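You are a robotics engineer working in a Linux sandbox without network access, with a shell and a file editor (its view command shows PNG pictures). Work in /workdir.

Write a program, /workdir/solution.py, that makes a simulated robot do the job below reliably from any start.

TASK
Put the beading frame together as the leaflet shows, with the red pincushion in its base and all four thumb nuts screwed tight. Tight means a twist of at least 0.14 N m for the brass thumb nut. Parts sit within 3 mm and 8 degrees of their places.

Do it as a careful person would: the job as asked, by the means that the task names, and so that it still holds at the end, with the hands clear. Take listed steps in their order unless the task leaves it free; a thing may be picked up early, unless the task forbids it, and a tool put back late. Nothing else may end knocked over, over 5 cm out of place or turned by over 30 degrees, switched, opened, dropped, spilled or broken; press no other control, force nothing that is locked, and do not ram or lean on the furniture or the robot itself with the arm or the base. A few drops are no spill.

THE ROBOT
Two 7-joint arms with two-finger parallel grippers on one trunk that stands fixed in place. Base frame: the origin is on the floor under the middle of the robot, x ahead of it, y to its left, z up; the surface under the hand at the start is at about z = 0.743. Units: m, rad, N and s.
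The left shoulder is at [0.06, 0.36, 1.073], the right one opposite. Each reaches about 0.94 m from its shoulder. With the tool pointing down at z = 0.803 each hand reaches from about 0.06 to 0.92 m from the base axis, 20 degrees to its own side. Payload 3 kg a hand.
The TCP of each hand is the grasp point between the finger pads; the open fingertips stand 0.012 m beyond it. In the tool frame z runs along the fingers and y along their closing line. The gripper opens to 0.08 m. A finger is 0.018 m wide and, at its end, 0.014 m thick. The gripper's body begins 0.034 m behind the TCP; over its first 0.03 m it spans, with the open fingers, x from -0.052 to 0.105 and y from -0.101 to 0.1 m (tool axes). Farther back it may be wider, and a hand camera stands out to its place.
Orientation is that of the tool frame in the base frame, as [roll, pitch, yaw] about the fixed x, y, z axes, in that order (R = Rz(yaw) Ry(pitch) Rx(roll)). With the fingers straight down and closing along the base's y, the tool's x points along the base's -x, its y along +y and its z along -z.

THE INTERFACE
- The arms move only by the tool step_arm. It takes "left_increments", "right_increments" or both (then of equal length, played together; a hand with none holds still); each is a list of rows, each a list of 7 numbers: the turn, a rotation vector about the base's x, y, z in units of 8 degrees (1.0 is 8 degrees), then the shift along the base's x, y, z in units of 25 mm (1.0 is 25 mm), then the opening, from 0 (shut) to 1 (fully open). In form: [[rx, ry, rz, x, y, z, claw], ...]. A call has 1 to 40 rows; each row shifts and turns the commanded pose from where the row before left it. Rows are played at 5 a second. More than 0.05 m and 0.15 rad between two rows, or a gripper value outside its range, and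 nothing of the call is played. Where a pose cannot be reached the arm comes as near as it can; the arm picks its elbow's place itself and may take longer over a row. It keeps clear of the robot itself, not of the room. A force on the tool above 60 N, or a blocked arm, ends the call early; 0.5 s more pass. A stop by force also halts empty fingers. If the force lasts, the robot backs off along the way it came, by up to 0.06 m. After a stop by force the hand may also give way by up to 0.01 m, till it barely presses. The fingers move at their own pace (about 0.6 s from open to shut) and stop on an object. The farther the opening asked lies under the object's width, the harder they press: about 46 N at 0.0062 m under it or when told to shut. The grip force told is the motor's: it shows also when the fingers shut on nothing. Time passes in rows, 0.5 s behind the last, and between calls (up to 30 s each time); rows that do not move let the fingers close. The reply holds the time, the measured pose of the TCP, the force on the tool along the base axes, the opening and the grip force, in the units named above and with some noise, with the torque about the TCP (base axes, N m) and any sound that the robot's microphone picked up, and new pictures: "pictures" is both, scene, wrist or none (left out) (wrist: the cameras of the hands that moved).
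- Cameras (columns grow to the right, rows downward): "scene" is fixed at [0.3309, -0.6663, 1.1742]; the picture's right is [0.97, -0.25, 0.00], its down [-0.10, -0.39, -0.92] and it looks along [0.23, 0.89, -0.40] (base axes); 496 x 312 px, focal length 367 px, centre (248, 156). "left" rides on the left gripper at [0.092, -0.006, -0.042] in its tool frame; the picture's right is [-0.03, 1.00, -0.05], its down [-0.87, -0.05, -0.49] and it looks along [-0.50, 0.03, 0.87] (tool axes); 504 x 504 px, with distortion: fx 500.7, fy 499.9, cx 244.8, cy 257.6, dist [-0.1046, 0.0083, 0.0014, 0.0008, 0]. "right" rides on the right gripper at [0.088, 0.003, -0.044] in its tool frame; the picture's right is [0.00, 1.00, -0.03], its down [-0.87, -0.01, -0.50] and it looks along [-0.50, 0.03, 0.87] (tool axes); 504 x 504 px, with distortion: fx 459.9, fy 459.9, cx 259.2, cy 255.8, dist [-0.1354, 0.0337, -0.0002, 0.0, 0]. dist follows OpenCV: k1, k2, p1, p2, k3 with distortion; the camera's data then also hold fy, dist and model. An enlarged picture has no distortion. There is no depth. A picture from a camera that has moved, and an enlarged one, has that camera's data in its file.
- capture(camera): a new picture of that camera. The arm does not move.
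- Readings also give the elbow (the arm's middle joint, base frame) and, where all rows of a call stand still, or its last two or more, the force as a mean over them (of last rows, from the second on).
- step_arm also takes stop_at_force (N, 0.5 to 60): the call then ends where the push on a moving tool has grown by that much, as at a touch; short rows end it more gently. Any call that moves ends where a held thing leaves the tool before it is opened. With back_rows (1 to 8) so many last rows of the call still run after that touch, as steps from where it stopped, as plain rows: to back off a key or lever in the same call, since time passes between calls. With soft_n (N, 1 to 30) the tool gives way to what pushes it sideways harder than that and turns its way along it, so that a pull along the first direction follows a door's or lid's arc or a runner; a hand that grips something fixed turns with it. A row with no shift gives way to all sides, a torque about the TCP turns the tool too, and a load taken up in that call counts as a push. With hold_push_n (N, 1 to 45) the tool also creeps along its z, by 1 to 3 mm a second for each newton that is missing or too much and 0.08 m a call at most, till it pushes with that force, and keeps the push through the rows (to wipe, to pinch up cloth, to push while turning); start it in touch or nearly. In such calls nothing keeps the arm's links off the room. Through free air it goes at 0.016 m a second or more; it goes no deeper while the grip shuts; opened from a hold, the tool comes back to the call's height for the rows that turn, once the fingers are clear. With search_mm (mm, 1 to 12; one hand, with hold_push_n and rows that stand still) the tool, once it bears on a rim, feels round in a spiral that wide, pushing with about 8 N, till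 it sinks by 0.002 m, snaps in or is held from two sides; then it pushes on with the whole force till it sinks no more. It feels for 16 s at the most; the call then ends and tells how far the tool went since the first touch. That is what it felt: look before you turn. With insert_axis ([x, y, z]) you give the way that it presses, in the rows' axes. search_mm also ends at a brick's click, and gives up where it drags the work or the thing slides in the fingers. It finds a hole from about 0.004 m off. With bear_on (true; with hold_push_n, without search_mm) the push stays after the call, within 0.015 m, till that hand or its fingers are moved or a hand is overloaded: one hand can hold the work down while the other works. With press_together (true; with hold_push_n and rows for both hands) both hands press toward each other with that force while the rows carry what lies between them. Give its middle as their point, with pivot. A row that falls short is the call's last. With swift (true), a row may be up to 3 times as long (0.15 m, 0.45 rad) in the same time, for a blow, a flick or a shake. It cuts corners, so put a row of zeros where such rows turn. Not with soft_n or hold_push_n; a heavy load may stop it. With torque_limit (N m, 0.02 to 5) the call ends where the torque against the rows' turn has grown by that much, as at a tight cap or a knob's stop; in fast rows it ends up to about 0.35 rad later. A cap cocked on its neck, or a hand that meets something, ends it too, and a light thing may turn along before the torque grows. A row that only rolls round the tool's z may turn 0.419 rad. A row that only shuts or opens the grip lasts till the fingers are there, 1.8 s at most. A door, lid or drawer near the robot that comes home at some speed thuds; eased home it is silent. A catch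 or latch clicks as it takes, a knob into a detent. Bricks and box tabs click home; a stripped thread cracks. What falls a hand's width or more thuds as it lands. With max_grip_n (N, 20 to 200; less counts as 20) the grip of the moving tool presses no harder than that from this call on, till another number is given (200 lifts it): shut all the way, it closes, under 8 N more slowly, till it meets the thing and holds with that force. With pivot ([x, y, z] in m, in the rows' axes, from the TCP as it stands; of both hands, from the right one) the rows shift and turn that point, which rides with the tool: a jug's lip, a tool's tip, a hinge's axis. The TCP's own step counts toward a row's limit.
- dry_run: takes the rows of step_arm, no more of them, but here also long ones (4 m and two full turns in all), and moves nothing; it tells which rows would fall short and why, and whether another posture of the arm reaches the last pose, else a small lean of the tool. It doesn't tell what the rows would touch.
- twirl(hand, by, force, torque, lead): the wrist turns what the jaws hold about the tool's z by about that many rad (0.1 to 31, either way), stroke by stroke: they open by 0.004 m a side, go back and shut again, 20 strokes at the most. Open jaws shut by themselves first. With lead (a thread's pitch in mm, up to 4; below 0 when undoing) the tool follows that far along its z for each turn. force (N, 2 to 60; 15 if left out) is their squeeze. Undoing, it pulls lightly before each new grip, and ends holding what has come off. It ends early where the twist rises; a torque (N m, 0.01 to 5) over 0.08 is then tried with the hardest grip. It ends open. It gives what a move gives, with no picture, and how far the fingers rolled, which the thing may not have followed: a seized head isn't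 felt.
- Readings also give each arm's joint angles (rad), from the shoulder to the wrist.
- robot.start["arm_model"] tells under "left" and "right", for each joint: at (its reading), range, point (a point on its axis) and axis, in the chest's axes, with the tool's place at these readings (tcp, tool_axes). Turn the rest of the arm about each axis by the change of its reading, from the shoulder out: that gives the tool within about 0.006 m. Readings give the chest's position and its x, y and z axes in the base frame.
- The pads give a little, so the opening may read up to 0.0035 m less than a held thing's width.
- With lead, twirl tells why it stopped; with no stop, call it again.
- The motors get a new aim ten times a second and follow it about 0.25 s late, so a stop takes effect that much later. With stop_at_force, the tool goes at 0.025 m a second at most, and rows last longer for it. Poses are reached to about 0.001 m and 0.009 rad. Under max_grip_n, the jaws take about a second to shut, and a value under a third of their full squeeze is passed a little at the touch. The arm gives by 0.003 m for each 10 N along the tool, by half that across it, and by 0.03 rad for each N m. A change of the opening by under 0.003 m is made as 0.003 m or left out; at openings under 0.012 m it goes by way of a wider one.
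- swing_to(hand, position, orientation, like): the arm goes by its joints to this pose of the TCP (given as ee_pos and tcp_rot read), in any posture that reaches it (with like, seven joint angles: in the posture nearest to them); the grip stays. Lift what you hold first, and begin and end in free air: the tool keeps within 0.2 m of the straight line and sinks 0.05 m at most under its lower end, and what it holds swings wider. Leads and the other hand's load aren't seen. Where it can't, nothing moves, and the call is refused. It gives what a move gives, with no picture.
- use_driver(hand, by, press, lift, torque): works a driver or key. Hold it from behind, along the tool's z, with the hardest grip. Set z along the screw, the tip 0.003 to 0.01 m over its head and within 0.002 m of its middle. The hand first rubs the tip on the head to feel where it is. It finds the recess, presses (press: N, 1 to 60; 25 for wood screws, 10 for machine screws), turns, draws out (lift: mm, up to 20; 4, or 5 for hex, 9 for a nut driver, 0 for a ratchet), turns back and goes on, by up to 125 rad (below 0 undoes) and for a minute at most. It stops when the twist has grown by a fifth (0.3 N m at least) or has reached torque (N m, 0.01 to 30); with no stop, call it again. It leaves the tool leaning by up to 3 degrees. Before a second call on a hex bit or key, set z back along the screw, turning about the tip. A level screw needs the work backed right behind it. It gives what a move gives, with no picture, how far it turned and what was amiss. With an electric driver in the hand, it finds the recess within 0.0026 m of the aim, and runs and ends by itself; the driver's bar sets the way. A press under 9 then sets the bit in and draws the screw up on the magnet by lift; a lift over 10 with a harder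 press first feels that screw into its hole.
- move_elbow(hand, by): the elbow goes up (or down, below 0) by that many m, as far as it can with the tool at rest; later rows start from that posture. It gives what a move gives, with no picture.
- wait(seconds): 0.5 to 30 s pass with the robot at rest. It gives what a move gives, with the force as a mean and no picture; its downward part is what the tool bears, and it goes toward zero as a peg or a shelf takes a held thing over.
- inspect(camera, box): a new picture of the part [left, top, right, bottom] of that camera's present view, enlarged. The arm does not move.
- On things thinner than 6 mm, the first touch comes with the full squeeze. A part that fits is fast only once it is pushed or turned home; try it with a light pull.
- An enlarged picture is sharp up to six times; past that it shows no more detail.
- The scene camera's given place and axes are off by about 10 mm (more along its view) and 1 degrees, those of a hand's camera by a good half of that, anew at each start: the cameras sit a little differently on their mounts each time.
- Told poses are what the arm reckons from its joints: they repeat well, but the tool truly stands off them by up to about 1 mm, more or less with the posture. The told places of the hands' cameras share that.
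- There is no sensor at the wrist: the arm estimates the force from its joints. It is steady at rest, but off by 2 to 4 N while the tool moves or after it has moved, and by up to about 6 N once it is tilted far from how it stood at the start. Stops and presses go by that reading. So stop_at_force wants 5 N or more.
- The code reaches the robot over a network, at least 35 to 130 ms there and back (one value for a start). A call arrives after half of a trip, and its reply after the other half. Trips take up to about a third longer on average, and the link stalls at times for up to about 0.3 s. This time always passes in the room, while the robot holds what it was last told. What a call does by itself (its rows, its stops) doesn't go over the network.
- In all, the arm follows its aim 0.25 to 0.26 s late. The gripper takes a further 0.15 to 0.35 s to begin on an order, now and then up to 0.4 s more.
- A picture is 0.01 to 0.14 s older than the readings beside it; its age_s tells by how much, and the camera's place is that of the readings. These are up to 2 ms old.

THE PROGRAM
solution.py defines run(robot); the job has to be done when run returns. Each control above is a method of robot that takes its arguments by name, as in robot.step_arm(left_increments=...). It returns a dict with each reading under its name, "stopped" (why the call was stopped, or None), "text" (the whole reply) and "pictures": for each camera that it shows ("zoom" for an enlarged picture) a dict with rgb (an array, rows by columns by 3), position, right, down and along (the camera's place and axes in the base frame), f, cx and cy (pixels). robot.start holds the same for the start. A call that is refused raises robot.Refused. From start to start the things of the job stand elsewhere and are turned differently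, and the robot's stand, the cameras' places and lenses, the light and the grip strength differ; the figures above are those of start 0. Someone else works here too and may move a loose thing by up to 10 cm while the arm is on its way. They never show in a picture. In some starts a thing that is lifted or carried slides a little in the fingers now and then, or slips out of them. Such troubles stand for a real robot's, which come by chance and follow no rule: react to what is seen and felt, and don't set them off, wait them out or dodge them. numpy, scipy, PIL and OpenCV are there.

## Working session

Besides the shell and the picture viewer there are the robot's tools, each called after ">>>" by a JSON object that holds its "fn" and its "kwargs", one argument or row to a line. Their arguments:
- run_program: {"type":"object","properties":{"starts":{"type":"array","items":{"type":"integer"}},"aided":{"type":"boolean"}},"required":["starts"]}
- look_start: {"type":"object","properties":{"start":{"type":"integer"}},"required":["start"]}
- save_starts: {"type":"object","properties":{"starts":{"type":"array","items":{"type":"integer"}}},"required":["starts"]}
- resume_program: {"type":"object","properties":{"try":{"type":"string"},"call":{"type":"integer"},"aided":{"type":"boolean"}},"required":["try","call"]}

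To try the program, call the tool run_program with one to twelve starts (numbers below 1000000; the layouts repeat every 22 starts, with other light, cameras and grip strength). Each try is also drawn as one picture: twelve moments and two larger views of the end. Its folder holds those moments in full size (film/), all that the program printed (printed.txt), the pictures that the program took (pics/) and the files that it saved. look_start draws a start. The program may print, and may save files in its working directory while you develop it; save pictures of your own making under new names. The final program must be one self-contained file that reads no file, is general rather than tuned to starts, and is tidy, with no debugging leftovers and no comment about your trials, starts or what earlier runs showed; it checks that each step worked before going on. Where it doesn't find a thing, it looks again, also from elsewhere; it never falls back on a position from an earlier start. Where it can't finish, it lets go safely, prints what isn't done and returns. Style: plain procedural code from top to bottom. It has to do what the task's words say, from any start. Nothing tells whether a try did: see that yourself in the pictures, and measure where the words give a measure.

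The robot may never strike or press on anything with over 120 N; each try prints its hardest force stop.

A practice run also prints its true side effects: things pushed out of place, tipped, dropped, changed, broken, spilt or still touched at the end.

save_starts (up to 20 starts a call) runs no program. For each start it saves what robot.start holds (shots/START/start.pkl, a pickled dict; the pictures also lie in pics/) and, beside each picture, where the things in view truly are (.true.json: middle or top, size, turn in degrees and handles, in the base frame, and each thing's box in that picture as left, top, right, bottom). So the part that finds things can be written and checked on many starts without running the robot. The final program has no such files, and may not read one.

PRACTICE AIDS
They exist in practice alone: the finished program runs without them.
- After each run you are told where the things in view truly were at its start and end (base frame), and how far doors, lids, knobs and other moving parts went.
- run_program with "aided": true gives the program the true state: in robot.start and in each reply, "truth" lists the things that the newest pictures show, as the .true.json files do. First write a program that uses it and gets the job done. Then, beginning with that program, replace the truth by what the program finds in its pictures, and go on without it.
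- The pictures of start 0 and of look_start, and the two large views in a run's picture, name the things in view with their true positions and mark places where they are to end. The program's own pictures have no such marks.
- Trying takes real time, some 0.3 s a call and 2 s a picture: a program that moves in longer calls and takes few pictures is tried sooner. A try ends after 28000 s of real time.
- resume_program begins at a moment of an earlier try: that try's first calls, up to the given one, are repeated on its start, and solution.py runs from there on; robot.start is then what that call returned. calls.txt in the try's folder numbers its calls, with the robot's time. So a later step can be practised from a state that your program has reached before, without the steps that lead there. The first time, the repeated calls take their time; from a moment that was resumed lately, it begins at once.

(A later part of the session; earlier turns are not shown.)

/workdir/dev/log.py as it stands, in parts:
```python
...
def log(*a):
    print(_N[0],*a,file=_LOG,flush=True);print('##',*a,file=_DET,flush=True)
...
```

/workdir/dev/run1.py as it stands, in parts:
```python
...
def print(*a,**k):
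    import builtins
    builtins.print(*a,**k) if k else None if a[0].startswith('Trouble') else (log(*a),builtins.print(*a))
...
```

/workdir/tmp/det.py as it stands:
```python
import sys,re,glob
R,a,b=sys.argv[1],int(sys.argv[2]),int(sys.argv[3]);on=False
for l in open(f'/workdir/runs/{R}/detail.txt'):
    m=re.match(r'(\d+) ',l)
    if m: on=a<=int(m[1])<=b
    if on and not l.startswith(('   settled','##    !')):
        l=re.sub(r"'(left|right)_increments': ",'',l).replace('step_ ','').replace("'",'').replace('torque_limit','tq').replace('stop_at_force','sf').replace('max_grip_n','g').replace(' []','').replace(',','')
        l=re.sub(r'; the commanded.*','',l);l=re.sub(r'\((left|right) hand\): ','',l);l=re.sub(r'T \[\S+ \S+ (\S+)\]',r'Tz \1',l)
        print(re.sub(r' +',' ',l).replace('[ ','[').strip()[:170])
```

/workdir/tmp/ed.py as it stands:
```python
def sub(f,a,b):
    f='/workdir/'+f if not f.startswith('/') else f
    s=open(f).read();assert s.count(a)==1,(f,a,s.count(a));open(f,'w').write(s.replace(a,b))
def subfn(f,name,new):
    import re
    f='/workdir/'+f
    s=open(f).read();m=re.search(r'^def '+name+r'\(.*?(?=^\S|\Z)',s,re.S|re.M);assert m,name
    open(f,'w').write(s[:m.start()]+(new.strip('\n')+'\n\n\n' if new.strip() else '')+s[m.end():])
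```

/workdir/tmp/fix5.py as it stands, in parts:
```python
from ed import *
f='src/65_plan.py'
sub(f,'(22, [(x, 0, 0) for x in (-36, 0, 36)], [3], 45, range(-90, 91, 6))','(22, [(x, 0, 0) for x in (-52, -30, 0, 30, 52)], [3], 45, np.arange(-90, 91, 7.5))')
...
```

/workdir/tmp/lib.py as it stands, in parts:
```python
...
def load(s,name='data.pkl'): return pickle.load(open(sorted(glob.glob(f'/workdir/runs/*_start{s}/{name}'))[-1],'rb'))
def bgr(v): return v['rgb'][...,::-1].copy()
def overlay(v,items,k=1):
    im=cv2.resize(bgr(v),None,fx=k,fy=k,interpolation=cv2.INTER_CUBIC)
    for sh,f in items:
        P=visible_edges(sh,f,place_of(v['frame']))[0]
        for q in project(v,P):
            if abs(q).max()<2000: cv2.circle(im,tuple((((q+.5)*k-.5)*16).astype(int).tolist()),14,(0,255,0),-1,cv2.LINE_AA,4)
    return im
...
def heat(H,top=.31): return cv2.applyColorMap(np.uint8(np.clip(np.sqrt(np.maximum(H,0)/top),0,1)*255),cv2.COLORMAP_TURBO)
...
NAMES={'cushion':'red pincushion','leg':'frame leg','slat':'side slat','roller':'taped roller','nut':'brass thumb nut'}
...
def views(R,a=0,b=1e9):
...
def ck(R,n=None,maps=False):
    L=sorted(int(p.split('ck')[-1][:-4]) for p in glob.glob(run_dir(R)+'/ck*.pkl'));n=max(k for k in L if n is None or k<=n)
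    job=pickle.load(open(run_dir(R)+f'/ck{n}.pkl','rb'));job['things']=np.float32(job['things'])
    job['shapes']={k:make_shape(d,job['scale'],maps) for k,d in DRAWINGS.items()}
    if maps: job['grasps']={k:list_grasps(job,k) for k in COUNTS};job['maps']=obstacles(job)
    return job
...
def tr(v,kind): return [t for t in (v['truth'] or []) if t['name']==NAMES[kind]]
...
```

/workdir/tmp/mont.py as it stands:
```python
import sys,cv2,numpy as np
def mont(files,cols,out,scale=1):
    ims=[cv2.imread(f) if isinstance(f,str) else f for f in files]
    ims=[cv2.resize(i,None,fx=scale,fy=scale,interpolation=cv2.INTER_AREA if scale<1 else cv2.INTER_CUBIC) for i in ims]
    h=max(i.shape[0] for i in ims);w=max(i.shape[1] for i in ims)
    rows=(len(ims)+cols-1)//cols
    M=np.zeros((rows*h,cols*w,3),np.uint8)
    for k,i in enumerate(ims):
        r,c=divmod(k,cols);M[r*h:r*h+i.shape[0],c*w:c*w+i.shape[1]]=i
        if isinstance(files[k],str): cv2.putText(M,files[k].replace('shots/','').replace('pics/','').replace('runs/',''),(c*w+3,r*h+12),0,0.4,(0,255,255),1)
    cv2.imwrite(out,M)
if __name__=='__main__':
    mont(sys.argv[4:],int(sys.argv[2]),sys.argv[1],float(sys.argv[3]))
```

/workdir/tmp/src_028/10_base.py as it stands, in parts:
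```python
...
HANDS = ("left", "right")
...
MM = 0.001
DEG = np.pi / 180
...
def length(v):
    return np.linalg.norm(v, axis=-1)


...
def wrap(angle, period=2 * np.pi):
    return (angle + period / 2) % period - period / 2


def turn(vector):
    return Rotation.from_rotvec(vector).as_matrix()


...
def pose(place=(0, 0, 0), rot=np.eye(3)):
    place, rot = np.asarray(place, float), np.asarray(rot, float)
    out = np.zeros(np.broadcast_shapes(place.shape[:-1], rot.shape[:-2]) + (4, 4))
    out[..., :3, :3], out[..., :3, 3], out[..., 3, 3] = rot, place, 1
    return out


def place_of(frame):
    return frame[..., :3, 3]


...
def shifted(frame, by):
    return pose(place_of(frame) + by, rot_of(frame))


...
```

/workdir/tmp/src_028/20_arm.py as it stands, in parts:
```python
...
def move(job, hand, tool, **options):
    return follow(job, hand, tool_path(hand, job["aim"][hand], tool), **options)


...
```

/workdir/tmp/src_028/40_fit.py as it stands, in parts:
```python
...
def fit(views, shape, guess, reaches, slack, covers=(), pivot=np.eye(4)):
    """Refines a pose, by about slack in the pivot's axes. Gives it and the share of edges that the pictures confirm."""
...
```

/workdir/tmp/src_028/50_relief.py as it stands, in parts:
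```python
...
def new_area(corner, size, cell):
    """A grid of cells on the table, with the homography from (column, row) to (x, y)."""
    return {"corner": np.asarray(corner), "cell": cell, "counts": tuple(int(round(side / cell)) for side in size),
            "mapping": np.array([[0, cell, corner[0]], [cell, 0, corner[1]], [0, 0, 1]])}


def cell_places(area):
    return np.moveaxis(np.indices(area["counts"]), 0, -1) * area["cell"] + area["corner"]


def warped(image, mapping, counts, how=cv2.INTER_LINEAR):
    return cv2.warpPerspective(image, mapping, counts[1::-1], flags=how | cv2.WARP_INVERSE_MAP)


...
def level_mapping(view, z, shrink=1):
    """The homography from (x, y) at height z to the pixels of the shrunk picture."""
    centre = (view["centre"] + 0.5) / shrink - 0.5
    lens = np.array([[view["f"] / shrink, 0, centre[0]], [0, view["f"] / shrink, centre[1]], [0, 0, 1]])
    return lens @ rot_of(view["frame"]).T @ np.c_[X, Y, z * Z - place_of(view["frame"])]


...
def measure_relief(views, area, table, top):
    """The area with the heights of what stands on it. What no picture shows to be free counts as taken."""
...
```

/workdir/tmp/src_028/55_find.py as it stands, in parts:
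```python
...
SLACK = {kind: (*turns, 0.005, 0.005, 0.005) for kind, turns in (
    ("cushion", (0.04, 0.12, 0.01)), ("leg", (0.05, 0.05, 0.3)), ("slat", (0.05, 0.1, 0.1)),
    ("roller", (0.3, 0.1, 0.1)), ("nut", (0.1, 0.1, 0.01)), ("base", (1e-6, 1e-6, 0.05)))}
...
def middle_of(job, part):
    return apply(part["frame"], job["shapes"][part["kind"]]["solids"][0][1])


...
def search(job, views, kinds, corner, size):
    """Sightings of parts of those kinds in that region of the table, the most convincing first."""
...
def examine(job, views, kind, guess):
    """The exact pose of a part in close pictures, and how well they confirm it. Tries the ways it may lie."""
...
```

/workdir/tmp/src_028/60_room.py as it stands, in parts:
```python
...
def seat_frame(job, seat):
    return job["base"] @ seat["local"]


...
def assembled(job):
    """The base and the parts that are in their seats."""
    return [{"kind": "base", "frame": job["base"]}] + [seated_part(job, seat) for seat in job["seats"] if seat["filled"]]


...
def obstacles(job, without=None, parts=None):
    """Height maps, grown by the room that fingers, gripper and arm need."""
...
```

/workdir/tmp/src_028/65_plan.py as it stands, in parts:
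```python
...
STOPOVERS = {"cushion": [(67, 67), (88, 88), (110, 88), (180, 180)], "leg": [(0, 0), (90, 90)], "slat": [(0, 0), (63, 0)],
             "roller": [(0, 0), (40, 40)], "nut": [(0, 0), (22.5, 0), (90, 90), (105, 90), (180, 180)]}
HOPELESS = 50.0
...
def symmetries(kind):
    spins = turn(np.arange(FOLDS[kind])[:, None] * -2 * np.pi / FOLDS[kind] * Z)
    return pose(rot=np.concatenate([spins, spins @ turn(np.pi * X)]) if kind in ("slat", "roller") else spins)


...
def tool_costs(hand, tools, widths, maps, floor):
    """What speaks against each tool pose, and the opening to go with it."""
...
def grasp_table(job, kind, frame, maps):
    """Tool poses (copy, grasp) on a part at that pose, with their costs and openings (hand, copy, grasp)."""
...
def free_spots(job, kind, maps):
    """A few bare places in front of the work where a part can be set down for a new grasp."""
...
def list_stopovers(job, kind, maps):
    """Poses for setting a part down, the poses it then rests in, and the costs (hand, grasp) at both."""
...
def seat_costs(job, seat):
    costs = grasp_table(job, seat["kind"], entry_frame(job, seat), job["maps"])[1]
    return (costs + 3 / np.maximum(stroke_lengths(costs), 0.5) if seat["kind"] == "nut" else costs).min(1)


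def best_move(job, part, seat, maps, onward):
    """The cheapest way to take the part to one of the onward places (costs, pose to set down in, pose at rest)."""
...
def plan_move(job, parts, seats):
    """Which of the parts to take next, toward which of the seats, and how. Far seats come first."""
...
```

```bash
cd /workdir && cat tmp/lib.py tmp/p4.py tmp/lg.sh tmp/ed.py; ls runs | tail -12; df -h /workdir | tail -1; grep -n "" runs/029_start17/log.txt | sed -n '45,75p' | cut -c1-170
```

```text
import glob,pickle,sys,time,os
sys.path.insert(0,'/workdir/tmp')
from mont import mont
for _f in sorted(glob.glob('/workdir/src/*.py')): exec(compile(open(_f).read(),_f,'exec'))
np.set_printoptions(precision=3,suppress=True,linewidth=200)
def load(s,name='data.pkl'): return pickle.load(open(sorted(glob.glob(f'/workdir/runs/*_start{s}/{name}'))[-1],'rb'))
def bgr(v): return v['rgb'][...,::-1].copy()
def overlay(v,items,k=1):
    im=cv2.resize(bgr(v),None,fx=k,fy=k,interpolation=cv2.INTER_CUBIC)
    for sh,f in items:
        P=visible_edges(sh,f,place_of(v['frame']))[0]
        for q in project(v,P):
            if abs(q).max()<2000: cv2.circle(im,tuple((((q+.5)*k-.5)*16).astype(int).tolist()),14,(0,255,0),-1,cv2.LINE_AA,4)
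    return im
def paramfit(groups,draw,p,reaches=(2,1.5,1,1,.6,.6)):
    p=np.array(p,float)
    for reach in reaches:
        A=[];b=[];w=[]
        for gi,g in enumerate(groups):
            views,f,s=g;sh=make_shape(draw(p+1e-4),s);D=[(make_shape(draw(p+1e-4+1e-6*e),s)['points']-sh['points'])/1e-9 for e in np.eye(len(p))]
            for v,P,N,off,pl,px in collect_edges(views,sh,f,reach*MM):
                idx=length(apply(inverse(f),P)[:,None]-sh['points']).argmin(1)
                r=np.zeros((len(P),len(p)+6*len(groups)));r[:,:len(p)]=np.array([dot(rotate(f,d[idx]),N) for d in D]).T
                r[:,len(p)+6*gi:len(p)+6*gi+6]=motion_rows(P,N,f);A.append(r);b.append(off);w.append(pl)
        st=robust_step(np.vstack(A),np.concatenate(b),np.concatenate(w),.3*reach*MM,np.r_[[.002]*len(p),np.tile([.03]*3+[.002]*3,len(groups))],0)
        p+=st[:len(p)]*1e3
        for gi,g in enumerate(groups): g[1]=nudged(g[1],st[len(p)+6*gi:len(p)+6*gi+6])
    return p
def data(S):
    D=load(S);job=D['job']
    for v in D['survey']+D['cal']+[v for n in D['near'] for v in n[2]]: v['frame']=v['told']@job['mount_error'][v['hand']];job['held']=None;job['now']={h+'_grip_width':.08 for h in HANDS};v['open']=open_pixels(job,v['hand'],v,v['frame']@inverse(camera_in_tool(job,v['hand'])))
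    job['shapes']={k:make_shape(d,job['scale'],True) for k,d in DRAWINGS.items()}
    return D,job
def heat(H,top=.31): return cv2.applyColorMap(np.uint8(np.clip(np.sqrt(np.maximum(H,0)/top),0,1)*255),cv2.COLORMAP_TURBO)
def ortho(views,z,cell=.005):
    P=cell_places(new_area((.1,-.85),(1.1,1.9),cell));A=[]
    for v in views:
        px=project(v,at_height(P,z));a=sample(bgr(v).astype(np.float32),px);a[~in_picture(v,px)]=np.nan;A.append(a)
    import warnings;warnings.simplefilter('ignore')
    return np.uint8(np.nan_to_num(np.nanmedian(A,0)))
NAMES={'cushion':'red pincushion','leg':'frame leg','slat':'side slat','roller':'taped roller','nut':'brass thumb nut'}
TC={'cushion':9,'leg':36,'slat':0,'roller':0,'nut':0}
def terr(job,truth,p):
    c=apply(p['frame'],Z*TC[p['kind']]*MM*job['scale']);d=[length(c-t['centre']) for t in truth[NAMES[p['kind']]]]
    return int(np.argmin(d)),min(d)*1e3
def run_dir(R): return glob.glob(f'/workdir/runs/{R}')[0]
def views(R,a=0,b=1e9):
    V=[]
    if os.path.exists(run_dir(R)+'/views.pkl'): V=pickle.load(open(run_dir(R)+'/views.pkl','rb'))
    else:
        F=open(run_dir(R)+'/views.seq','rb')
        while F.peek(1): V.append(pickle.load(F))
    V=[v for v in V if a<=v['n']<=b]
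    for v in V:
        v['rgb']=cv2.imdecode(v['rgb'],1);h,w=v['rgb'].shape[:2];v['open']=np.float32(np.unpackbits(v['open'])[:h*w].reshape(h,w))
    return {v['n']:v for v in V}
def ck(R,n=None,maps=False):
    L=sorted(int(p.split('ck')[-1][:-4]) for p in glob.glob(run_dir(R)+'/ck*.pkl'));n=max(k for k in L if n is None or k<=n)
    job=pickle.load(open(run_dir(R)+f'/ck{n}.pkl','rb'));job['things']=np.float32(job['things'])
    job['shapes']={k:make_shape(d,job['scale'],maps) for k,d in DRAWINGS.items()}
    if maps: job['grasps']={k:list_grasps(job,k) for k in COUNTS};job['maps']=obstacles(job)
    return job
def label(im,t):
    im=im.copy();cv2.putText(im,str(t),(5,25),0,.9,(0,255,255),2);return im
def tr(v,kind): return [t for t in (v['truth'] or []) if t['name']==NAMES[kind]]
def crop(v,c,half=.06,size=300,im=None):
    p=project(v,np.array(c));r=int(half*v['f']/length(c-place_of(v['frame'])))
    return cv2.resize(cv2.getRectSubPix(bgr(v) if im is None else im,(2*r,2*r),tuple(map(float,p))),(size,size),interpolation=cv2.INTER_CUBIC)
from lib import *
def fix(job):
    bare = job["things"] < job["table"] + 0.02
    job["things"][:int(np.median(bare.argmax(0)[bare.any(0)])) + 12] = job["table"];job['maps']=obstacles(job)
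def chain(job,p,seats):
    for k in range(4):
        P=plan_next(job,[p],seats);print('  %s %.1f tilt %.0f'%(P['hand'],P['cost'],np.arccos(min(1,-P['tool'][2,2]))/DEG),[(place_of(f),round(np.arccos(f[2,2])/DEG)) for f in P['stopover'][:1]])
        if not P['stopover']: return
        p['frame']=P['stopover'][1];p['failed']=[];job['maps']=obstacles(job)
for R,n,kind in(('022_start11',127,'cushion'),('022_start7',424,'leg')):
    job=ck(R,n,True);fix(job);p=[p for p in job['loose'] if p['kind']==kind][0];seats=[s for s in job['seats'] if s['kind']==kind and not s['filled']];print(R);chain(job,p,seats)
job=ck('022_start21',964,True);fix(job);p=[p for p in job['loose'] if p['kind']=='nut'][0];p['failed']=[];seats=[s for s in job['seats'] if not s['filled']]
P=plan_next(job,[p],seats);print(P['cost'],P['tool'][:3,1])
for a,b in((940,955),(970,983),(992,1004),(1013,1024)):
    V=list(views('022_start21',a,b).values())[-3:];c=middle_of(job,p);m=obstacles(job,p)
    m['close']=measure_relief(V,new_area(c[:2]-.06,(.12,.12),1.5*MM),job['table'],.045)
    T,C,O=grasp_table(job,'nut',p['frame'],m);print(' '.join('%.0f:%.1f'%(np.arctan2(T[k,0,1,1],T[k,0,0,1])/DEG,C[:,k].min()) for k in range(12)))
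    Q=best_move(job,p,P['seat'],m,P['onward']);print('  %.1f'%Q['cost'],Q['tool'][:3,1],Q['tool'][:3,2],[round(np.arccos(f[2,2])/DEG) for f in Q['stopover']])
#!/bin/bash
# lg.sh RUN a b [width]
awk -v a=$2 -v b=$3 '$1>=a && $1<=b' /workdir/runs/$1/log.txt | sed "s/RuntimeError//;s/  */ /g;s/\[ /[/g;s/ \]/]/g;s/('\(.\)', \([0-9]*\)),\?/\1\2/g;s/ t [0-9.]* real [0-9]*//" | grep -v -E "so far|as far as the arm can: row 1$|examine cushion.* 0\.[01].$" | cut -c1-${4:-170}
def sub(f,a,b):
    f='/workdir/'+f if not f.startswith('/') else f
    s=open(f).read();assert s.count(a)==1,(f,a,s.count(a));open(f,'w').write(s.replace(a,b))
def subfn(f,name,new):
    import re
    f='/workdir/'+f
    s=open(f).read();m=re.search(r'^def '+name+r'\(.*?(?=^\S|\Z)',s,re.S|re.M);assert m,name
    open(f,'w').write(s[:m.start()]+(new.strip('\n')+'\n\n\n' if new.strip() else '')+s[m.end():])
026_start20
026_start21
026_start7
027_start16
029_start12
029_start16
029_start17
029_start19
029_start20
029_start4
029_start7
029_start8
/dev/vda        252G   12G   71G  14% /
45:425   sits [ 1.3 -0.5 -0.2] [-0.5 -0.  -0.1] 0.65 t 606.9 real 489
46:436   examine slat [ 0.1  0.8 -0.3] tilt 0 0.82
47:436 TAKE slat left [704.9 301.1 776. ] cost 0.3 tilt 8 open 37 
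48:449   hold [-0.  -0.2  0.2] [-0. -0.  0.] 0.85 w 0.022
49:458   seat [694.7 -27.8 835. ] [ 0.5  0.6 -0.2] [ 0.   0.  -0.1] 0.59 0.69 tilt 8
50:462   hold [ 0.   0.2 -0. ] [-0.  -0.   0.1] 0.92 w 0.022
51:469   lower [ 0.6 -0.3 -0.5] [-0.2  0.2  0.2]
52:477   sits [ 1.4  0.3 -0.5] [-0.1  0.1  0.1] 0.64 t 667.4 real 531
53:502   examine roller [ 0.2  0.5 -0. ] tilt 0 0.70
54:502 TAKE roller left [718.9 401.7 781.5] cost 2.9 tilt 15 open 26 
55:521   hold [ 0.  -0.3  0.2] [-0.4  0.  -0.1] 0.73 w 0.0206
56:536   seat [780.8  38.7 846.2] [0.2 0.2 0.5] [ 0.  -0.  -0.1] 0.60 0.67 tilt 15
57:541   hold [0.  0.2 0.1] [-0.1 -0.   0. ] 0.78 w 0.0206
58:548   lower [ 0.2 -0.3 -1.3] [-0.1 -0.3  0.2]
59:556   sits [ 0.7  0.1 -0.6] [-0.2 -0.4  0.1] 0.65 t 774.2 real 596
60:575   examine roller [ -1.1 -10.3  -0.4] tilt 90 0.57
61:575 TAKE roller left [718.5 355.3 781.1] cost 50.2 tilt 0 open 35 
62:575 TROUBLE RuntimeError('the roller lies otherwise than it seemed')
63:588   examine roller [ 0.6  0.4 -0.7] tilt 180 0.63
64:588 TAKE roller left [780.8  39.  847.9] cost 0.8 tilt 8 open 35 
65:600   hold [ 0.  -0.2 -0.3] [-0.   0.  -0.1] 0.86 w 0.0203
66:618   seat [664.   76.1 845.6] [ 0.8 -0.2 -0.1] [-0.   0.  -0.1] 0.51 0.69 tilt 8
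67:622   hold [ 0.  -0.1 -0.1] [-0.1  0.  -0. ] 0.87 w 0.0203
68:629   lower [-0.3 -0.2 -0.1] [0.1 0.2 0.1]
69:637   sits [ 0.6 -0.2 -0.2] [ 0.1  0.2 -0.1] 0.68 t 882.3 real 669
70:647   examine roller [ 0.4 -0.3 -0. ] tilt 0 0.63
71:647 TAKE roller left [663.2  76.1 848.6] cost 0.8 tilt 7 open 35 
72:658   hold [-0.   0.1 -0. ] [-0.  0. -0.] 0.86 w 0.0203
73:670   seat [781.1  38.2 845.6] [ 0.5 -0.3  0. ] [ 0.   0.  -0.1] 0.61 0.73 tilt 8
74:675   hold [ 0.  -0.3  0.6] [-0.2 -0.  -0.1] 0.80 w 0.0203
75:682   lower [ 0.6 -0.2 -0.8] [-0.1  0.  -0.2]
```

```bash
cd /workdir/tmp && cat > q1.py <<'E'
from lib import *
job=ck('029_start17',556,True);V=list(views('029_start17',557,575).values());print([v['n'] for v in V])
p=[p for p in job['loose'] if p['kind']=='roller'][0];print(p['frame'],p['score'],tr(V[0],'roller'))
sh=job['shapes']['roller'];f,s=examine(job,V,'roller',p['frame']);print(f,s)
for roll in range(0,180,20):
    g=p['frame']@pose(rot=turn(roll*DEG*X));a,sa=fit(V,sh,g,(7,5,3,2,1.5),SLACK['roller']);b,sb=fit(V,sh,a,(3,2,1.5,1,.7,.7),SLACK['roller'])
    c,sc=fit(V,sh,g,(3,2,1.5,1,.7,.7),SLACK['roller'])
    print(roll,(place_of(b-g)*1e3).round(1),round(np.arccos(b[2,2])/DEG),'%.2f %.2f'%(sa,sb),'|',(place_of(c-g)*1e3).round(1),round(np.arccos(c[2,2])/DEG),'%.2f'%sc)
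cv2.imwrite('a.png',np.vstack([np.hstack([overlay(v,[(sh,g)]) for v in V]) for g in(p['frame'],f)]))
E
python3 q1.py
```

```text
[564, 572, 575]
[[-0.988 -0.153 -0.004  0.72 ]
 [ 0.153 -0.988 -0.028  0.366]
 [-0.    -0.028  1.     0.779]
 [ 0.     0.     0.     1.   ]] 0.7521578937229936 [{'name': 'taped roller', 'centre': [0.718, 0.355, 0.779], 'size': [0.218, 0.021, 0.021], 'yaw': 172.0, 'tilt': 90, 'foot_top_z': [0.768, 0.79]}, {'name': 'taped roller', 'centre': [0.781, 0.039, 0.846], 'size': [0.218, 0.021, 0.021], 'yaw': -108.0, 'tilt': 0, 'foot_top_z': [0.835, 0.856]}]
[[-0.99   0.002  0.139  0.718]
 [ 0.139 -0.003  0.99   0.355]
 [ 0.002  1.     0.003  0.778]
 [ 0.     0.     0.     1.   ]] 0.5737527119568957
0 [ 1.7 -0.9 -5.8] 10 0.12 0.10 | [ 0.7  0.1 -1. ] 10 0.07
20 [ 3.2  0.5 -2. ] 31 0.15 0.12 | [ 0.7  0.1 -1.4] 23 0.08
40 [ -1.1 -10.3  -0.4] 90 0.25 0.57 | [ 1.5 -2.8 -1.6] 51 0.16
60 [ -1.2 -10.3  -0.4] 90 0.27 0.57 | [ 1.2 -1.9 -0.9] 54 0.11
80 [-2.  -0.7 -1.5] 100 0.19 0.15 | [-0.3 -0.8 -0.5] 87 0.08
100 [-1.1 -0.9 -1.5] 100 0.19 0.15 | [-1.  -0.9 -1.5] 100 0.15
120 [ 2.6 -1.4 -1.5] 100 0.19 0.15 | [ 0.2 -0.3 -1.9] 106 0.11
140 [ 2.7 -1.4 -1.5] 100 0.19 0.15 | [-1.3  0.3  0.3] 131 0.08
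160 [ 1.8 -0.8 -5.2] 168 0.11 0.09 | [-1.1 -0.4 -0.3] 155 0.08
```

View /workdir/tmp/a.png

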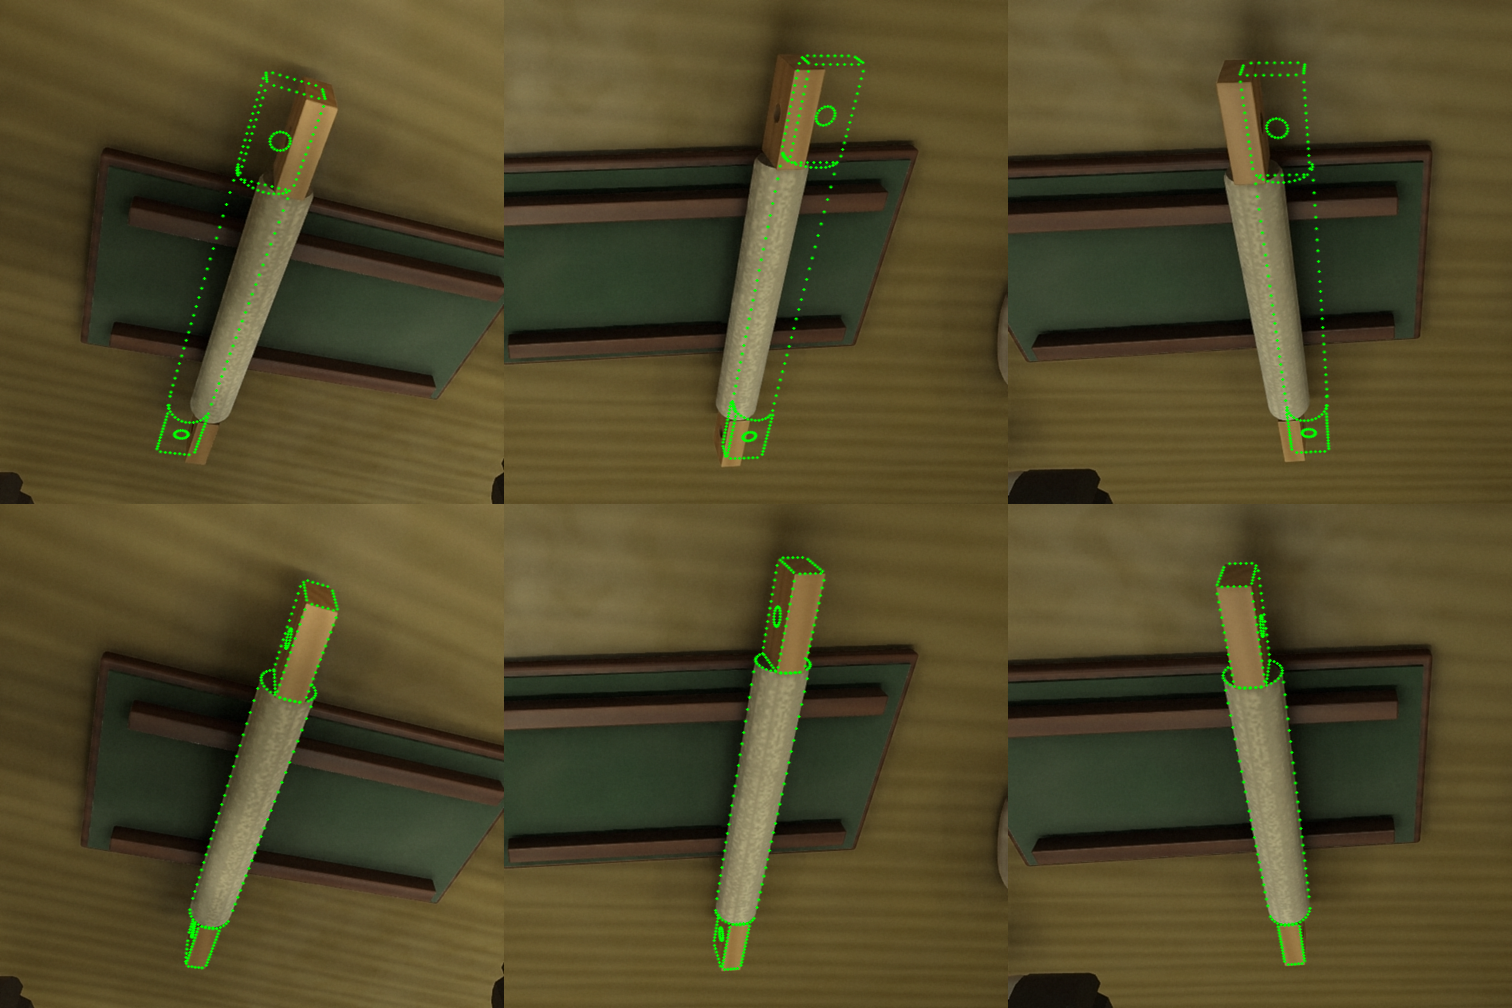

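```bash
cd /workdir/tmp && cat > q2.py <<'E'
from lib import *
last=None
for n,v in views('029_start17',0,580).items():
    t=[(x['centre'],x['tilt'],x['yaw']) for x in tr(v,'roller') if x['centre'][2]<.79]
    if t and t!=last: print(n,t);last=t
job=ck('029_start17',575,True);p=[p for p in job['loose'] if p['kind']=='roller'][0];seats=[s for s in job['seats'] if s['kind']=='roller' and not s['filled']]
print(p['frame'],free_spots(job,'roller',job['maps']))
T,C,O=grasp_table(job,'roller',p['frame'],obstacles(job,p));G=job['grasps']['roller'][0];roll=np.round(np.arctan2(G[:,2,1],G[:,1,1])/DEG,1)
S=seat_costs(job,seats[0]);so=list_stopovers(job,'roller',job['maps'])
for r in np.unique(roll): print(r,C[:,:,roll==r].min((1,2)),S[:,roll==r].min(1),[round(min([s[2][:,roll==r].min() for s in so if abs(np.arccos(s[0][2,2])/DEG-t)<2]+[99]),1) for t in(0,40)])
E
python3 q2.py
```

```text
12 [([0.719, 0.366, 0.779], 0, 171.0), ([0.719, 0.402, 0.779], 0, -8.0)]
393 [([0.719, 0.366, 0.779], 0, 171.0), ([0.719, 0.403, 0.779], 0, -8.0)]
521 [([0.718, 0.355, 0.779], 90, 172.0)]
[[-0.99   0.002  0.139  0.718]
 [ 0.139 -0.003  0.99   0.355]
 [ 0.002  1.     0.003  0.778]
 [ 0.     0.     0.     1.   ]] [array([0.46 , 0.02 , 0.749]), array([ 0.44 , -0.26 ,  0.749]), array([0.49 , 0.19 , 0.749])]
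-90.0 [ 0.125 50.12 ] [50.12 50.12] [np.float64(52.6), np.float64(52.6)]
-82.5 [ 0.373 50.12 ] [50.12 50.12] [np.float64(52.6), np.float64(52.6)]
-75.0 [ 0.643 50.12 ] [50.12 50.12] [np.float64(52.6), np.float64(52.6)]
-67.5 [50.12 50.12] [50.12 50.12] [np.float64(52.6), np.float64(52.6)]
-60.0 [50.12 50.12] [50.12 50.12] [np.float64(52.6), np.float64(52.6)]
-52.5 [50.12 50.12] [50.12 50.12] [np.float64(52.6), np.float64(52.6)]
-45.0 [50.12 50.12] [50.12   2.546] [np.float64(52.6), np.float64(52.6)]
-37.5 [50.12 50.12] [3.626 1.539] [np.float64(52.6), np.float64(2.7)]
-30.0 [50.12 50.12] [2.547 1.221] [np.float64(52.6), np.float64(52.6)]
-22.5 [50.12 50.12] [0.973 0.94 ] [np.float64(52.6), np.float64(52.6)]
-15.0 [50.12 50.12] [0.637 0.637] [np.float64(52.6), np.float64(52.6)]
-7.5 [50.12 50.12] [0.368 0.368] [np.float64(52.6), np.float64(52.6)]
0.0 [50.12 50.12] [0.139 0.139] [np.float64(2.6), np.float64(52.6)]
7.5 [50.12 50.12] [0.368 0.426] [np.float64(52.6), np.float64(52.6)]
15.0 [50.12 50.12] [0.637 0.954] [np.float64(52.6), np.float64(52.6)]
22.5 [50.12 50.12] [1.246 0.975] [np.float64(52.6), np.float64(52.6)]
30.0 [50.12 50.12] [1.873 1.221] [np.float64(52.6), np.float64(52.6)]
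37.5 [50.12 50.12] [50.12   1.551] [np.float64(52.6), np.float64(2.7)]
45.0 [50.12 50.12] [50.12   2.617] [np.float64(52.6), np.float64(52.6)]
52.5 [50.12 50.12] [50.12 50.12] [np.float64(52.6), np.float64(52.6)]
60.0 [50.12 50.12] [50.12 50.12] [np.float64(52.6), np.float64(52.6)]
67.5 [50.12 50.12] [50.12 50.12] [np.float64(52.6), np.float64(52.6)]
75.0 [ 0.631 50.12 ] [50.12 50.12] [np.float64(52.6), np.float64(52.6)]
82.5 [ 0.362 50.12 ] [50.12 50.12] [np.float64(52.6), np.float64(52.6)]
90.0 [ 0.125 50.12 ] [50.12 50.12] [np.float64(52.6), np.float64(52.6)]
```

```bash
cd /workdir/tmp && cat > q3.py <<'E'
import pickle,glob,numpy as np
for f in sorted(glob.glob('/workdir/runs/02[269]_*/views.seq')):
    F=open(f,'rb');seen=[];first=None
    try:
      while F.peek(1):
        v=pickle.load(F)
        R=[t for t in v['truth'] or [] if t['name']=='taped roller' and t['centre'][2]<.795]
        for t in R:
            k=(t['centre'][0],t['centre'][1],t['tilt'])
            if not any(abs(k[0]-s[0])<.0015 and abs(k[1]-s[1])<.0015 and abs(k[2]-s[2])<3 for s in seen): seen.append(k)
    except Exception as e: pass
    print(f.split('/')[3],'%.0f'%(np.hypot(seen[0][0]-seen[1][0],seen[0][1]-seen[1][1])*1e3),seen[:5])
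E
python3 q3.py; cd ..; grep -h "TAKE roller" runs/02[69]*/log.txt | awk '{print $(NF-4),$NF}' | tr '\n' ';' | cut -c1-400
```

```text
022_start1 43 [(0.534, 0.531, 0), (0.507, 0.564, 0)]
022_start10 44 [(0.521, 0.427, 0), (0.502, 0.467, 0)]
022_start11 50 [(0.549, 0.585, 0), (0.559, 0.634, 0)]
022_start12 62 [(0.515, 0.346, 0), (0.53, 0.406, 0), (0.515, 0.349, 0)]
022_start15 48 [(0.548, 0.591, 0), (0.539, 0.638, 0)]
022_start21 44 [(0.688, 0.431, 0), (0.662, 0.466, 0)]
022_start4 55 [(0.697, 0.252, 0), (0.709, 0.306, 0), (0.52, 0.002, 0)]
022_start7 60 [(0.838, 0.305, 0), (0.841, 0.365, 0)]
026_start11 50 [(0.549, 0.585, 0), (0.559, 0.634, 0)]
026_start13 37 [(0.649, 0.269, 0), (0.642, 0.305, 0)]
026_start14 58 [(0.75, 0.387, 0), (0.803, 0.411, 0)]
026_start16 49 [(0.686, 0.381, 0), (0.668, 0.427, 0)]
026_start18 61 [(0.739, 0.35, 0), (0.719, 0.408, 0), (0.738, 0.353, 0)]
026_start20 51 [(0.673, 0.387, 0), (0.651, 0.433, 0), (0.678, 0.382, 0)]
026_start21 44 [(0.688, 0.431, 0), (0.662, 0.466, 0)]
026_start7 60 [(0.838, 0.305, 0), (0.841, 0.365, 0)]
029_start12 62 [(0.515, 0.346, 0), (0.53, 0.406, 0), (0.515, 0.348, 0)]
029_start16 49 [(0.686, 0.381, 0), (0.668, 0.427, 0)]
029_start17 36 [(0.719, 0.366, 0), (0.719, 0.402, 0), (0.718, 0.355, 90)]
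029_start19 40 [(0.765, 0.311, 0), (0.792, 0.341, 0), (0.798, 0.347, 0)]
029_start20 51 [(0.673, 0.387, 0), (0.651, 0.433, 0)]
029_start4 55 [(0.697, 0.252, 0), (0.709, 0.306, 0)]
029_start7 60 [(0.838, 0.305, 0), (0.841, 0.365, 0)]
029_start8 46 [(0.753, 0.363, 0), (0.789, 0.391, 0)]
0.3 35;0.4 35;2.0 25;0.3 34;0.2 35;0.2 35;1.2 30;0.3 35;0.3 35;0.3 35;1.4 36;0.7 36;0.7 26;0.2 35;0.5 35;0.4 35;1.2 35;0.3 35;2.9 26;50.2 35;0.8 35;0.8 35;0.8 35;0.8 35;0.8 35;0.8 35;0.8 35;0.8 35;0.8 35;0.8 35;0.8 35;0.8 35;0.8 35;0.8 35;0.8 35;0.8 35;0.8 35;0.8 35;0.8 35;0.8 35;0.8 35;0.8 35;0.8 35;0.8 35;0.8 35;0.8 35;0.8 35;0.8 35;0.8 35;0.8 35;0.8 35;0.8 35;0.8 35;0.8 35;0.8 35;0.8 35;0.8 35;
```

```bash
cd /workdir/tmp && cat > e1.py <<'E'
from ed import *
subfn('src/65_plan.py','plan_next','''
def plan_rolling(job, part):
    """A move that lifts a roller and sets it back, turned toward holes up by as much as the hand can lean."""
    frame, (grasps, widths, _), maps = part["frame"], job["grasps"]["roller"], obstacles(job, part)
    rest = frame @ pose(rot=turn(-np.clip(wrap(np.arctan2(frame[2, 1], frame[2, 2]), np.pi), -32 * DEG, 32 * DEG) * X))
    down, grasps = shifted(rest, max(job["table"] + 0.027 - rest[2, 3], 0) * Z), symmetries("roller")[:, None] @ grasps
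    slanted = abs((frame @ grasps)[..., 2, 1]) > 0.07
    costs = [tool_costs(hand, down @ grasps, widths, maps, job["table"])[0] + HOPELESS * slanted for hand in HANDS]
    return best_move(job, part, None, maps, [(np.min(costs, axis=1), down, rest)])


def plan_next(job, parts, seats):
    """The next move. A roller that has rolled over is first turned back, and a seat that is too far is
    reached by taking the roller from the nearer seat anew, with a slanted hand."""
    plan, detours = plan_move(job, parts, seats), []
    if plan["part"]["kind"] == "roller":
        nearer = [part for part in assembled(job) if part["kind"] == "roller" and part["frame"][0, 3] < seat_frame(job, seats[0])[0, 3]]
        if abs(plan["part"]["frame"][2, 1]) > 0.35:
            detours.append(plan_rolling(job, plan["part"]))
        if nearer and plan["cost"] >= HOPELESS:
            detours.append(plan_move(job, nearer, seats))
    return next((detour for detour in detours if detour["cost"] < HOPELESS), plan)
''')
sub('src/65_plan.py','"roller": [(0, 0), (40, 40)]','"roller": [(0, 0)]')
E
python3 e1.py; cd ..; cat dev/n5.py; tmp/lg.sh 029_start19 740 1100 150 | head -50
```

```text
def run(robot):
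    job=_restore(robot,'/workdir/runs/026_start16/ck758.pkl');h='left'
    job['aim'][h]=tool_pose(job,h)
    seat=[s for s in job['seats'] if s['kind']=='nut' and s['done']][0]
    def yaw():
        r=robot.capture(camera='scene')
        return [t['yaw'] for t in r['truth'] if 'base' in t['name']]
    seated,gap=measure_nut(job,h,seat,rot_of(job['aim'][h]));c=place_of(seated)
    _,T,_=plan_stroke(job,h,seated);job['opening'][h]=.0348
    travel(job,h,raised(h,T,.03));move(job,h,T,stop_at_force=10)
    for press,grip,n in((0,200,12),(3,200,12),(5,200,12),(3,20,12),(0,20,12)):
        S=shifted(T,Z*MM*press*.5);settle(job,h,S);y0=yaw()
        set_opening(job,h,0,max_grip_n=grip);out=[];t0=job['now'][h+'_torque'][2];f0=job['now'][h+'_wrist_force'][2]
        for k in range(n):
            follow(job,h,shifted(spun(S,c,[.03*(k+1)]),-Z*MM*press),exact=False)
            out.append('%.0f/%.0f'%(job['now'][h+'_torque'][2]*100,job['now'][h+'_wrist_force'][2]-f0))
        z=tool_pose(job,h)[2,3]-S[2,3]
        set_opening(job,h,.0348);log('==',press,grip,t0,job['now'][h+'_torque'][2],*out,'dz %.1f'%(z*1e3),y0,yaw())
    move(job,h,raised(h,job['aim'][h],.05),exact=False)
782 nut right [0.9 -1. 0.3] gap 0.4 turned 46.4 tilt 0 L4.2:1 L4.2:-15 L4.2:2 L4.2:7 L4.2:2 L4.2:1 L4.2:3 2 L4.2:0 -1 L4.2:14 24 9 15 13 28 11 13 26
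792 examine nut [0.1 -0.2 0.1] tilt 0 0.65
792 TAKE nut right [734.3 -366.1 763.4] cost 1.2 tilt 15 open 39 
800 TROUBLE ('something kept the fingers from the nut')
815 examine nut [0.1 -0. 0.1] tilt 0 0.72
815 TAKE nut right [734.8 -365.2 765.9] cost 1.8 tilt 15 open 39 
823 TROUBLE ('something kept the fingers from the nut')
839 examine nut [-1.3 0.8 -0.8] tilt 0 0.73
839 TAKE nut left [599.9 -267.5 762.2] cost 1.3 tilt 23 open 39 
850 hold [0. 0. 0.] [0. 0. -0.] 0.62 w 0.0244
859 seat [834.1 101.7 860.6] [-0.3 -0.8 -0.7] [0. 0. 0.] 0.66 0.64 tilt 23
863 hold [-0.1 -0.1 -0.3] [0. 0. -0.] 0.67 w 0.024
870 lower [0.6 -0.1 0.8] [0.1 -0.2 -0.2]
871 started 1.6
879 nut left [-0.8 -0.2 0.3] gap 6.3 turned 1.6 tilt 30
1015 nut left [-1. -0.6 0.1] gap -0.2 turned 46.1 tilt 30 L2.4:2 L2.4:-5 L2.4:-3 L2.4:5 L2.4:3 L2.4:-4 L2.4:-1 L2.4:-5 L2.4:3 L2.4:-1 L2.4:1 L2.4:4 0 
1037 examine nut [-0.7 -3.3 1.] tilt 0 0.67
1037 TAKE nut right [648.9 -391.7 765.9] cost 1.7 tilt 23 open 39 
1045 TROUBLE ('something kept the fingers from the nut')
1058 examine nut [-0.2 -0.1 -0.1] tilt 0 0.68
1058 TAKE nut right [733.4 -365. 765.9] cost 2.5 tilt 15 open 39 
1065 TROUBLE ('something kept the fingers from the nut')
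1079 examine nut [-0.1 0. -0.1] tilt 0 0.76
1079 TAKE nut right [647.2 -391.2 763.5] cost 2.1 tilt 23 open 39 
1090 hold [-0.5 0. 1.1] [-0. 0. 0.] 0.72 w 0.024
1098 seat [708.7 116.4 861.7] [0.6 -0.6 0.3] [0. 0. 0.] 0.68 0.66 tilt 22
```

```bash
cd /workdir/tmp && cat > q4.py <<'E'
from lib import *
job=ck('029_start19',782,True);rows=[]
for a,b,c in((783,792,(.734,-.366)),(1020,1037,(.648,-.39))):
    V=list(views('029_start19',a,b).values())[-3:];p=min(job['loose'],key=lambda p:length(p['frame'][:2,3]-c));p['frame']=examine(job,V,'nut',p['frame'])[0]
    c=middle_of(job,p);m=obstacles(job,p);print(c,job['table'])
    m['close']=measure_relief(V,new_area(c[:2]-.06,(.12,.12),1.5*MM),job['table'],.045)
    T,C,O=grasp_table(job,'nut',p['frame'],m);print(' '.join('%.0f:%.1f'%(np.arctan2(T[k,0,1,1],T[k,0,0,1])/DEG,C[:,[k,k+12]].min()) for k in range(12)))
    H=m['close']['heights']-job['table'];print(np.round(H[16:66:4,16:66:4]*1e3).astype(int))
    o=np.mean([warped(bgr(v),level_mapping(v,job['table']+.008)@m['close']['mapping']@np.diag([.25,.25,1]),(320,320)) for v in V],0).astype(np.uint8)
    rows.append(np.hstack([cv2.resize(bgr(v),(320,320)) for v in V]+[o,cv2.resize(heat(H,.045),(320,320),interpolation=0)]))
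cv2.imwrite('a.png',np.vstack(rows))
E
python3 q4.py; python3 det.py 029_start19 796 800; python3 det.py 029_start19 1041 1045
```

```text
[ 0.734 -0.366  0.757] 0.7489075110067626
64:0.4 49:0.4 34:0.8 19:0.8 4:1.1 -11:1.2 -26:1.1 -41:1.0 -56:0.9 -71:0.8 -86:0.7 -101:0.4
[[ 0  3  3 10  9 10 10 10 24 25 12 16 10]
 [ 0  3  4 10 10 10 10 25 25 25 10 10  7]
 [ 0  4  7 10  9 10 10 10 10 10 10 10 10]
 [ 0  3  4  9 12 13 10 10  9  9 10 10 10]
 [ 0  0  3  1 10 19 21 18 15 12  9  7  9]
 [ 0  0  6  0 16 22 28 27 25 22 19  7  7]
 [ 0  0  6  1 16 13 15 18 18 13  7  3  3]
 [ 0  1  9 10 16 15 13 19 16 12  0  0  0]
 [ 0  0  3  7 12 16 16 13 12  9  0  0  0]
 [ 0  0  0  3  0  0  1  0  0  0  0  0  0]
 [ 0  0  0  0  0  0  0  0  0  0  0 34 34]
 [ 0 37  0  0  0  0  0 37  0  0 42  0 33]
 [ 0 43 43 43  0  0  0 42 43 45 45 40 27]]
[ 0.647 -0.392  0.758] 0.7489075110067626
-94:2.4 -109:50.1 -124:50.1 -139:50.1 -154:50.1 -169:1.5 176:1.1 161:1.0 146:1.2 131:1.4 116:1.0 101:0.8
[[18  1  0  4  4  4  1  0  1 36 16 16 15]
 [10  0  0  1  3  3  1  1  1 21 10 10  9]
 [ 3  0  0  4 10 12  7  1  1 13 10 10  1]
 [ 1  0  1  1  3 12 13 10  6 13 10 10  9]
 [ 1  0  1  0  0 16 18 16 12 12 10 10 10]
 [ 0  0  1  0 16 15 13 16 18 12 10 10 10]
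 [ 0  0  0  4 18 15 15 15 21 12 10 10 10]
 [ 0  0  0  3 18 22 15 15 18 10 10 10 10]
 [ 0  0  0  1  9 18 19 19 13 10 10 10 10]
 [ 0  0  0  1 10  0 15 19 12 10 10 10 43]
 [ 0  0  0 19  0  0  0 19 10 10 10 10 10]
 [ 0  0  1  0  0  1  3 12 10 10 10 10 10]
 [ 0  0  0  7  7  1  3 12 10 10 10 10 10]]
796 1151.6 r {2 sf: 10} [733.3 -368. 787.1] F [-0.6 0.3 -0.1] Tz 0.0 w 0.0396
797 1152.3 r {1 sf: 10} [733.1 -367.1 787.9] F [-1.5 0.6 -1.2] Tz -0.16 w 0.0396
798 1153.1 r {1 sf: 10} [734.6 -366.5 786.9] F [0.0 0.2 -1.8] Tz -0.22 w 0.0396
799 1154.8 r {1 sf: 10} [734.3 -366.5 769.1] F [0.1 1.6 0.7] Tz -0.06 w 0.0396 ["stopped in row 1 the force on the tool changed by as much as was asked
800 1155.8 r {2} [734.5 -365.8 823.2] F [-0.3 -1.4 -3.2] Tz -0.1 w 0.0396
## TROUBLE RuntimeError(something kept the fingers from the nut)
1043 1626.5 r {2 sf: 10} [649. -391.9 788.9] F [0.5 2.6 0.1] Tz 0.19 w 0.0396
1044 1628.2 r {1 sf: 10} [649.4 -392.5 773.6] F [1.5 0.9 0.7] Tz 0.1 w 0.0396 ["stopped in row 1 the force on the tool changed by as much as was asked
1045 1629.2 r {2} [648.2 -391.4 824.6] F [-0.6 1.1 -2.1] Tz 0.0 w 0.0396
## TROUBLE RuntimeError(something kept the fingers from the nut)
```

View /workdir/tmp/a.png

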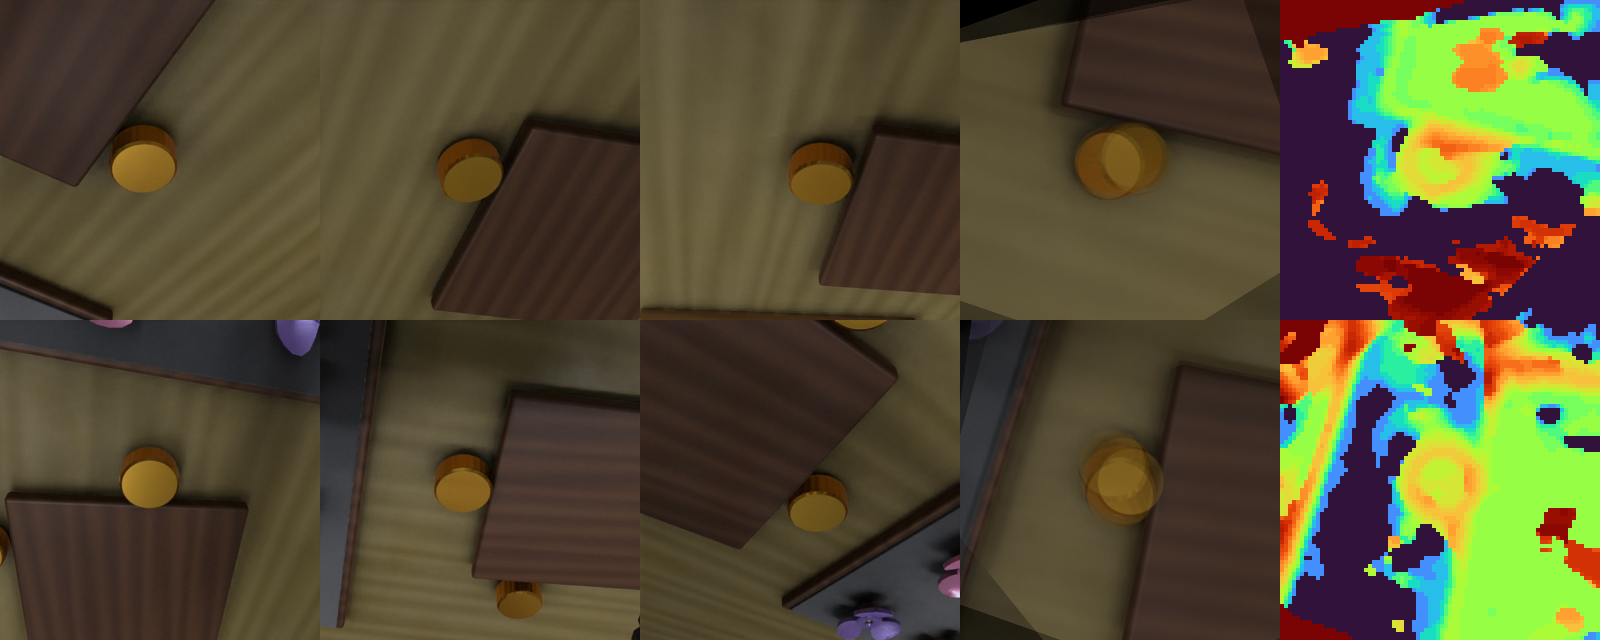

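```bash
cd /workdir/tmp && cat > q5.py <<'E'
from lib import *
import re
out=[]
for d in sorted(glob.glob('/workdir/runs/02[69]_*')+glob.glob('/workdir/runs/022_start1')+glob.glob('/workdir/runs/022_start1[05]')):
    R=d.split('/')[-1];N=[int(l.split()[0]) for l in open(d+'/log.txt') if 'TAKE nut' in l]
    if not N: continue
    VV=views(R);T={}
    for v in VV.values():
        for t in v['truth'] or []:
            if t['name'] not in NAMES.values() and 'size' in t and 'foot_top_z' in t: T[(t['name'],round(t['centre'][0]*50),round(t['centre'][1]*50))]=t
    G=None
    for n in N:
        job=ck(R,n-1)
        if G is None: j=ck(R,n-1,True);G=j['grasps'],j['shapes']
        job['grasps'],job['shapes']=G;job['maps']=obstacles(job)
        V=[v for k,v in VV.items() if k<=n][-3:]
        c=np.array([float(x) for x in re.search(r'\[(.*?)\]',[l for l in open(d+'/log.txt') if l.startswith(f'{n} TAKE')][0]).group(1).split()])/1e3
        p=min([p for p in job['loose'] if p['kind']=='nut'],key=lambda p:length(p['frame'][:3,3]-c));p['frame']=examine(job,V,'nut',p['frame'])[0]
        m=obstacles(job,p);m['close']=measure_relief(V,new_area(middle_of(job,p)[:2]-.06,(.12,.12),1.5*MM),job['table'],.045)
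        P=cell_places(m['close']);H=np.full(P.shape[:2],job['table'])
        for t in T.values():
            L=(P-t['centre'][:2])@turn(t['yaw']*DEG*Z)[:2,:2];ins=np.all(abs(L)<np.array(t['size'][:2])/2,-1)
            if t['foot_top_z'][0]<job['table']+.03 and max(t['size'])<.6: H[ins]=np.maximum(H[ins],t['foot_top_z'][1])
        out.append(dict(R=R,n=n,frame=p['frame'],close=m['close'],H=H,table=job['table'],scale=job['scale']))
pickle.dump(out,open('nuts.pkl','wb'));print(len(out))
E
timeout 560 python3 q5.py && cat > q6.py <<'E'
from lib import *
D=pickle.load(open('nuts.pkl','rb'));I=[]
for d in D:
    im=cv2.resize(np.vstack([heat(h-d['table'],.045) for h in(d['close']['heights'],d['H'])]),None,fx=1.25,fy=1.25,interpolation=0)
    cv2.putText(im,d['R'][9:]+':%d'%d['n'],(2,195),0,.4,(255,255,255));I.append(cv2.copyMakeBorder(im,3,3,1,1,0,value=(255,255,255)))
I+=[0*I[0]]*(-len(I)%15);cv2.imwrite('a.png',np.vstack([np.hstack(I[k:k+15]) for k in range(0,len(I),15)]))
E
python3 q6.py
```

```text
81
```

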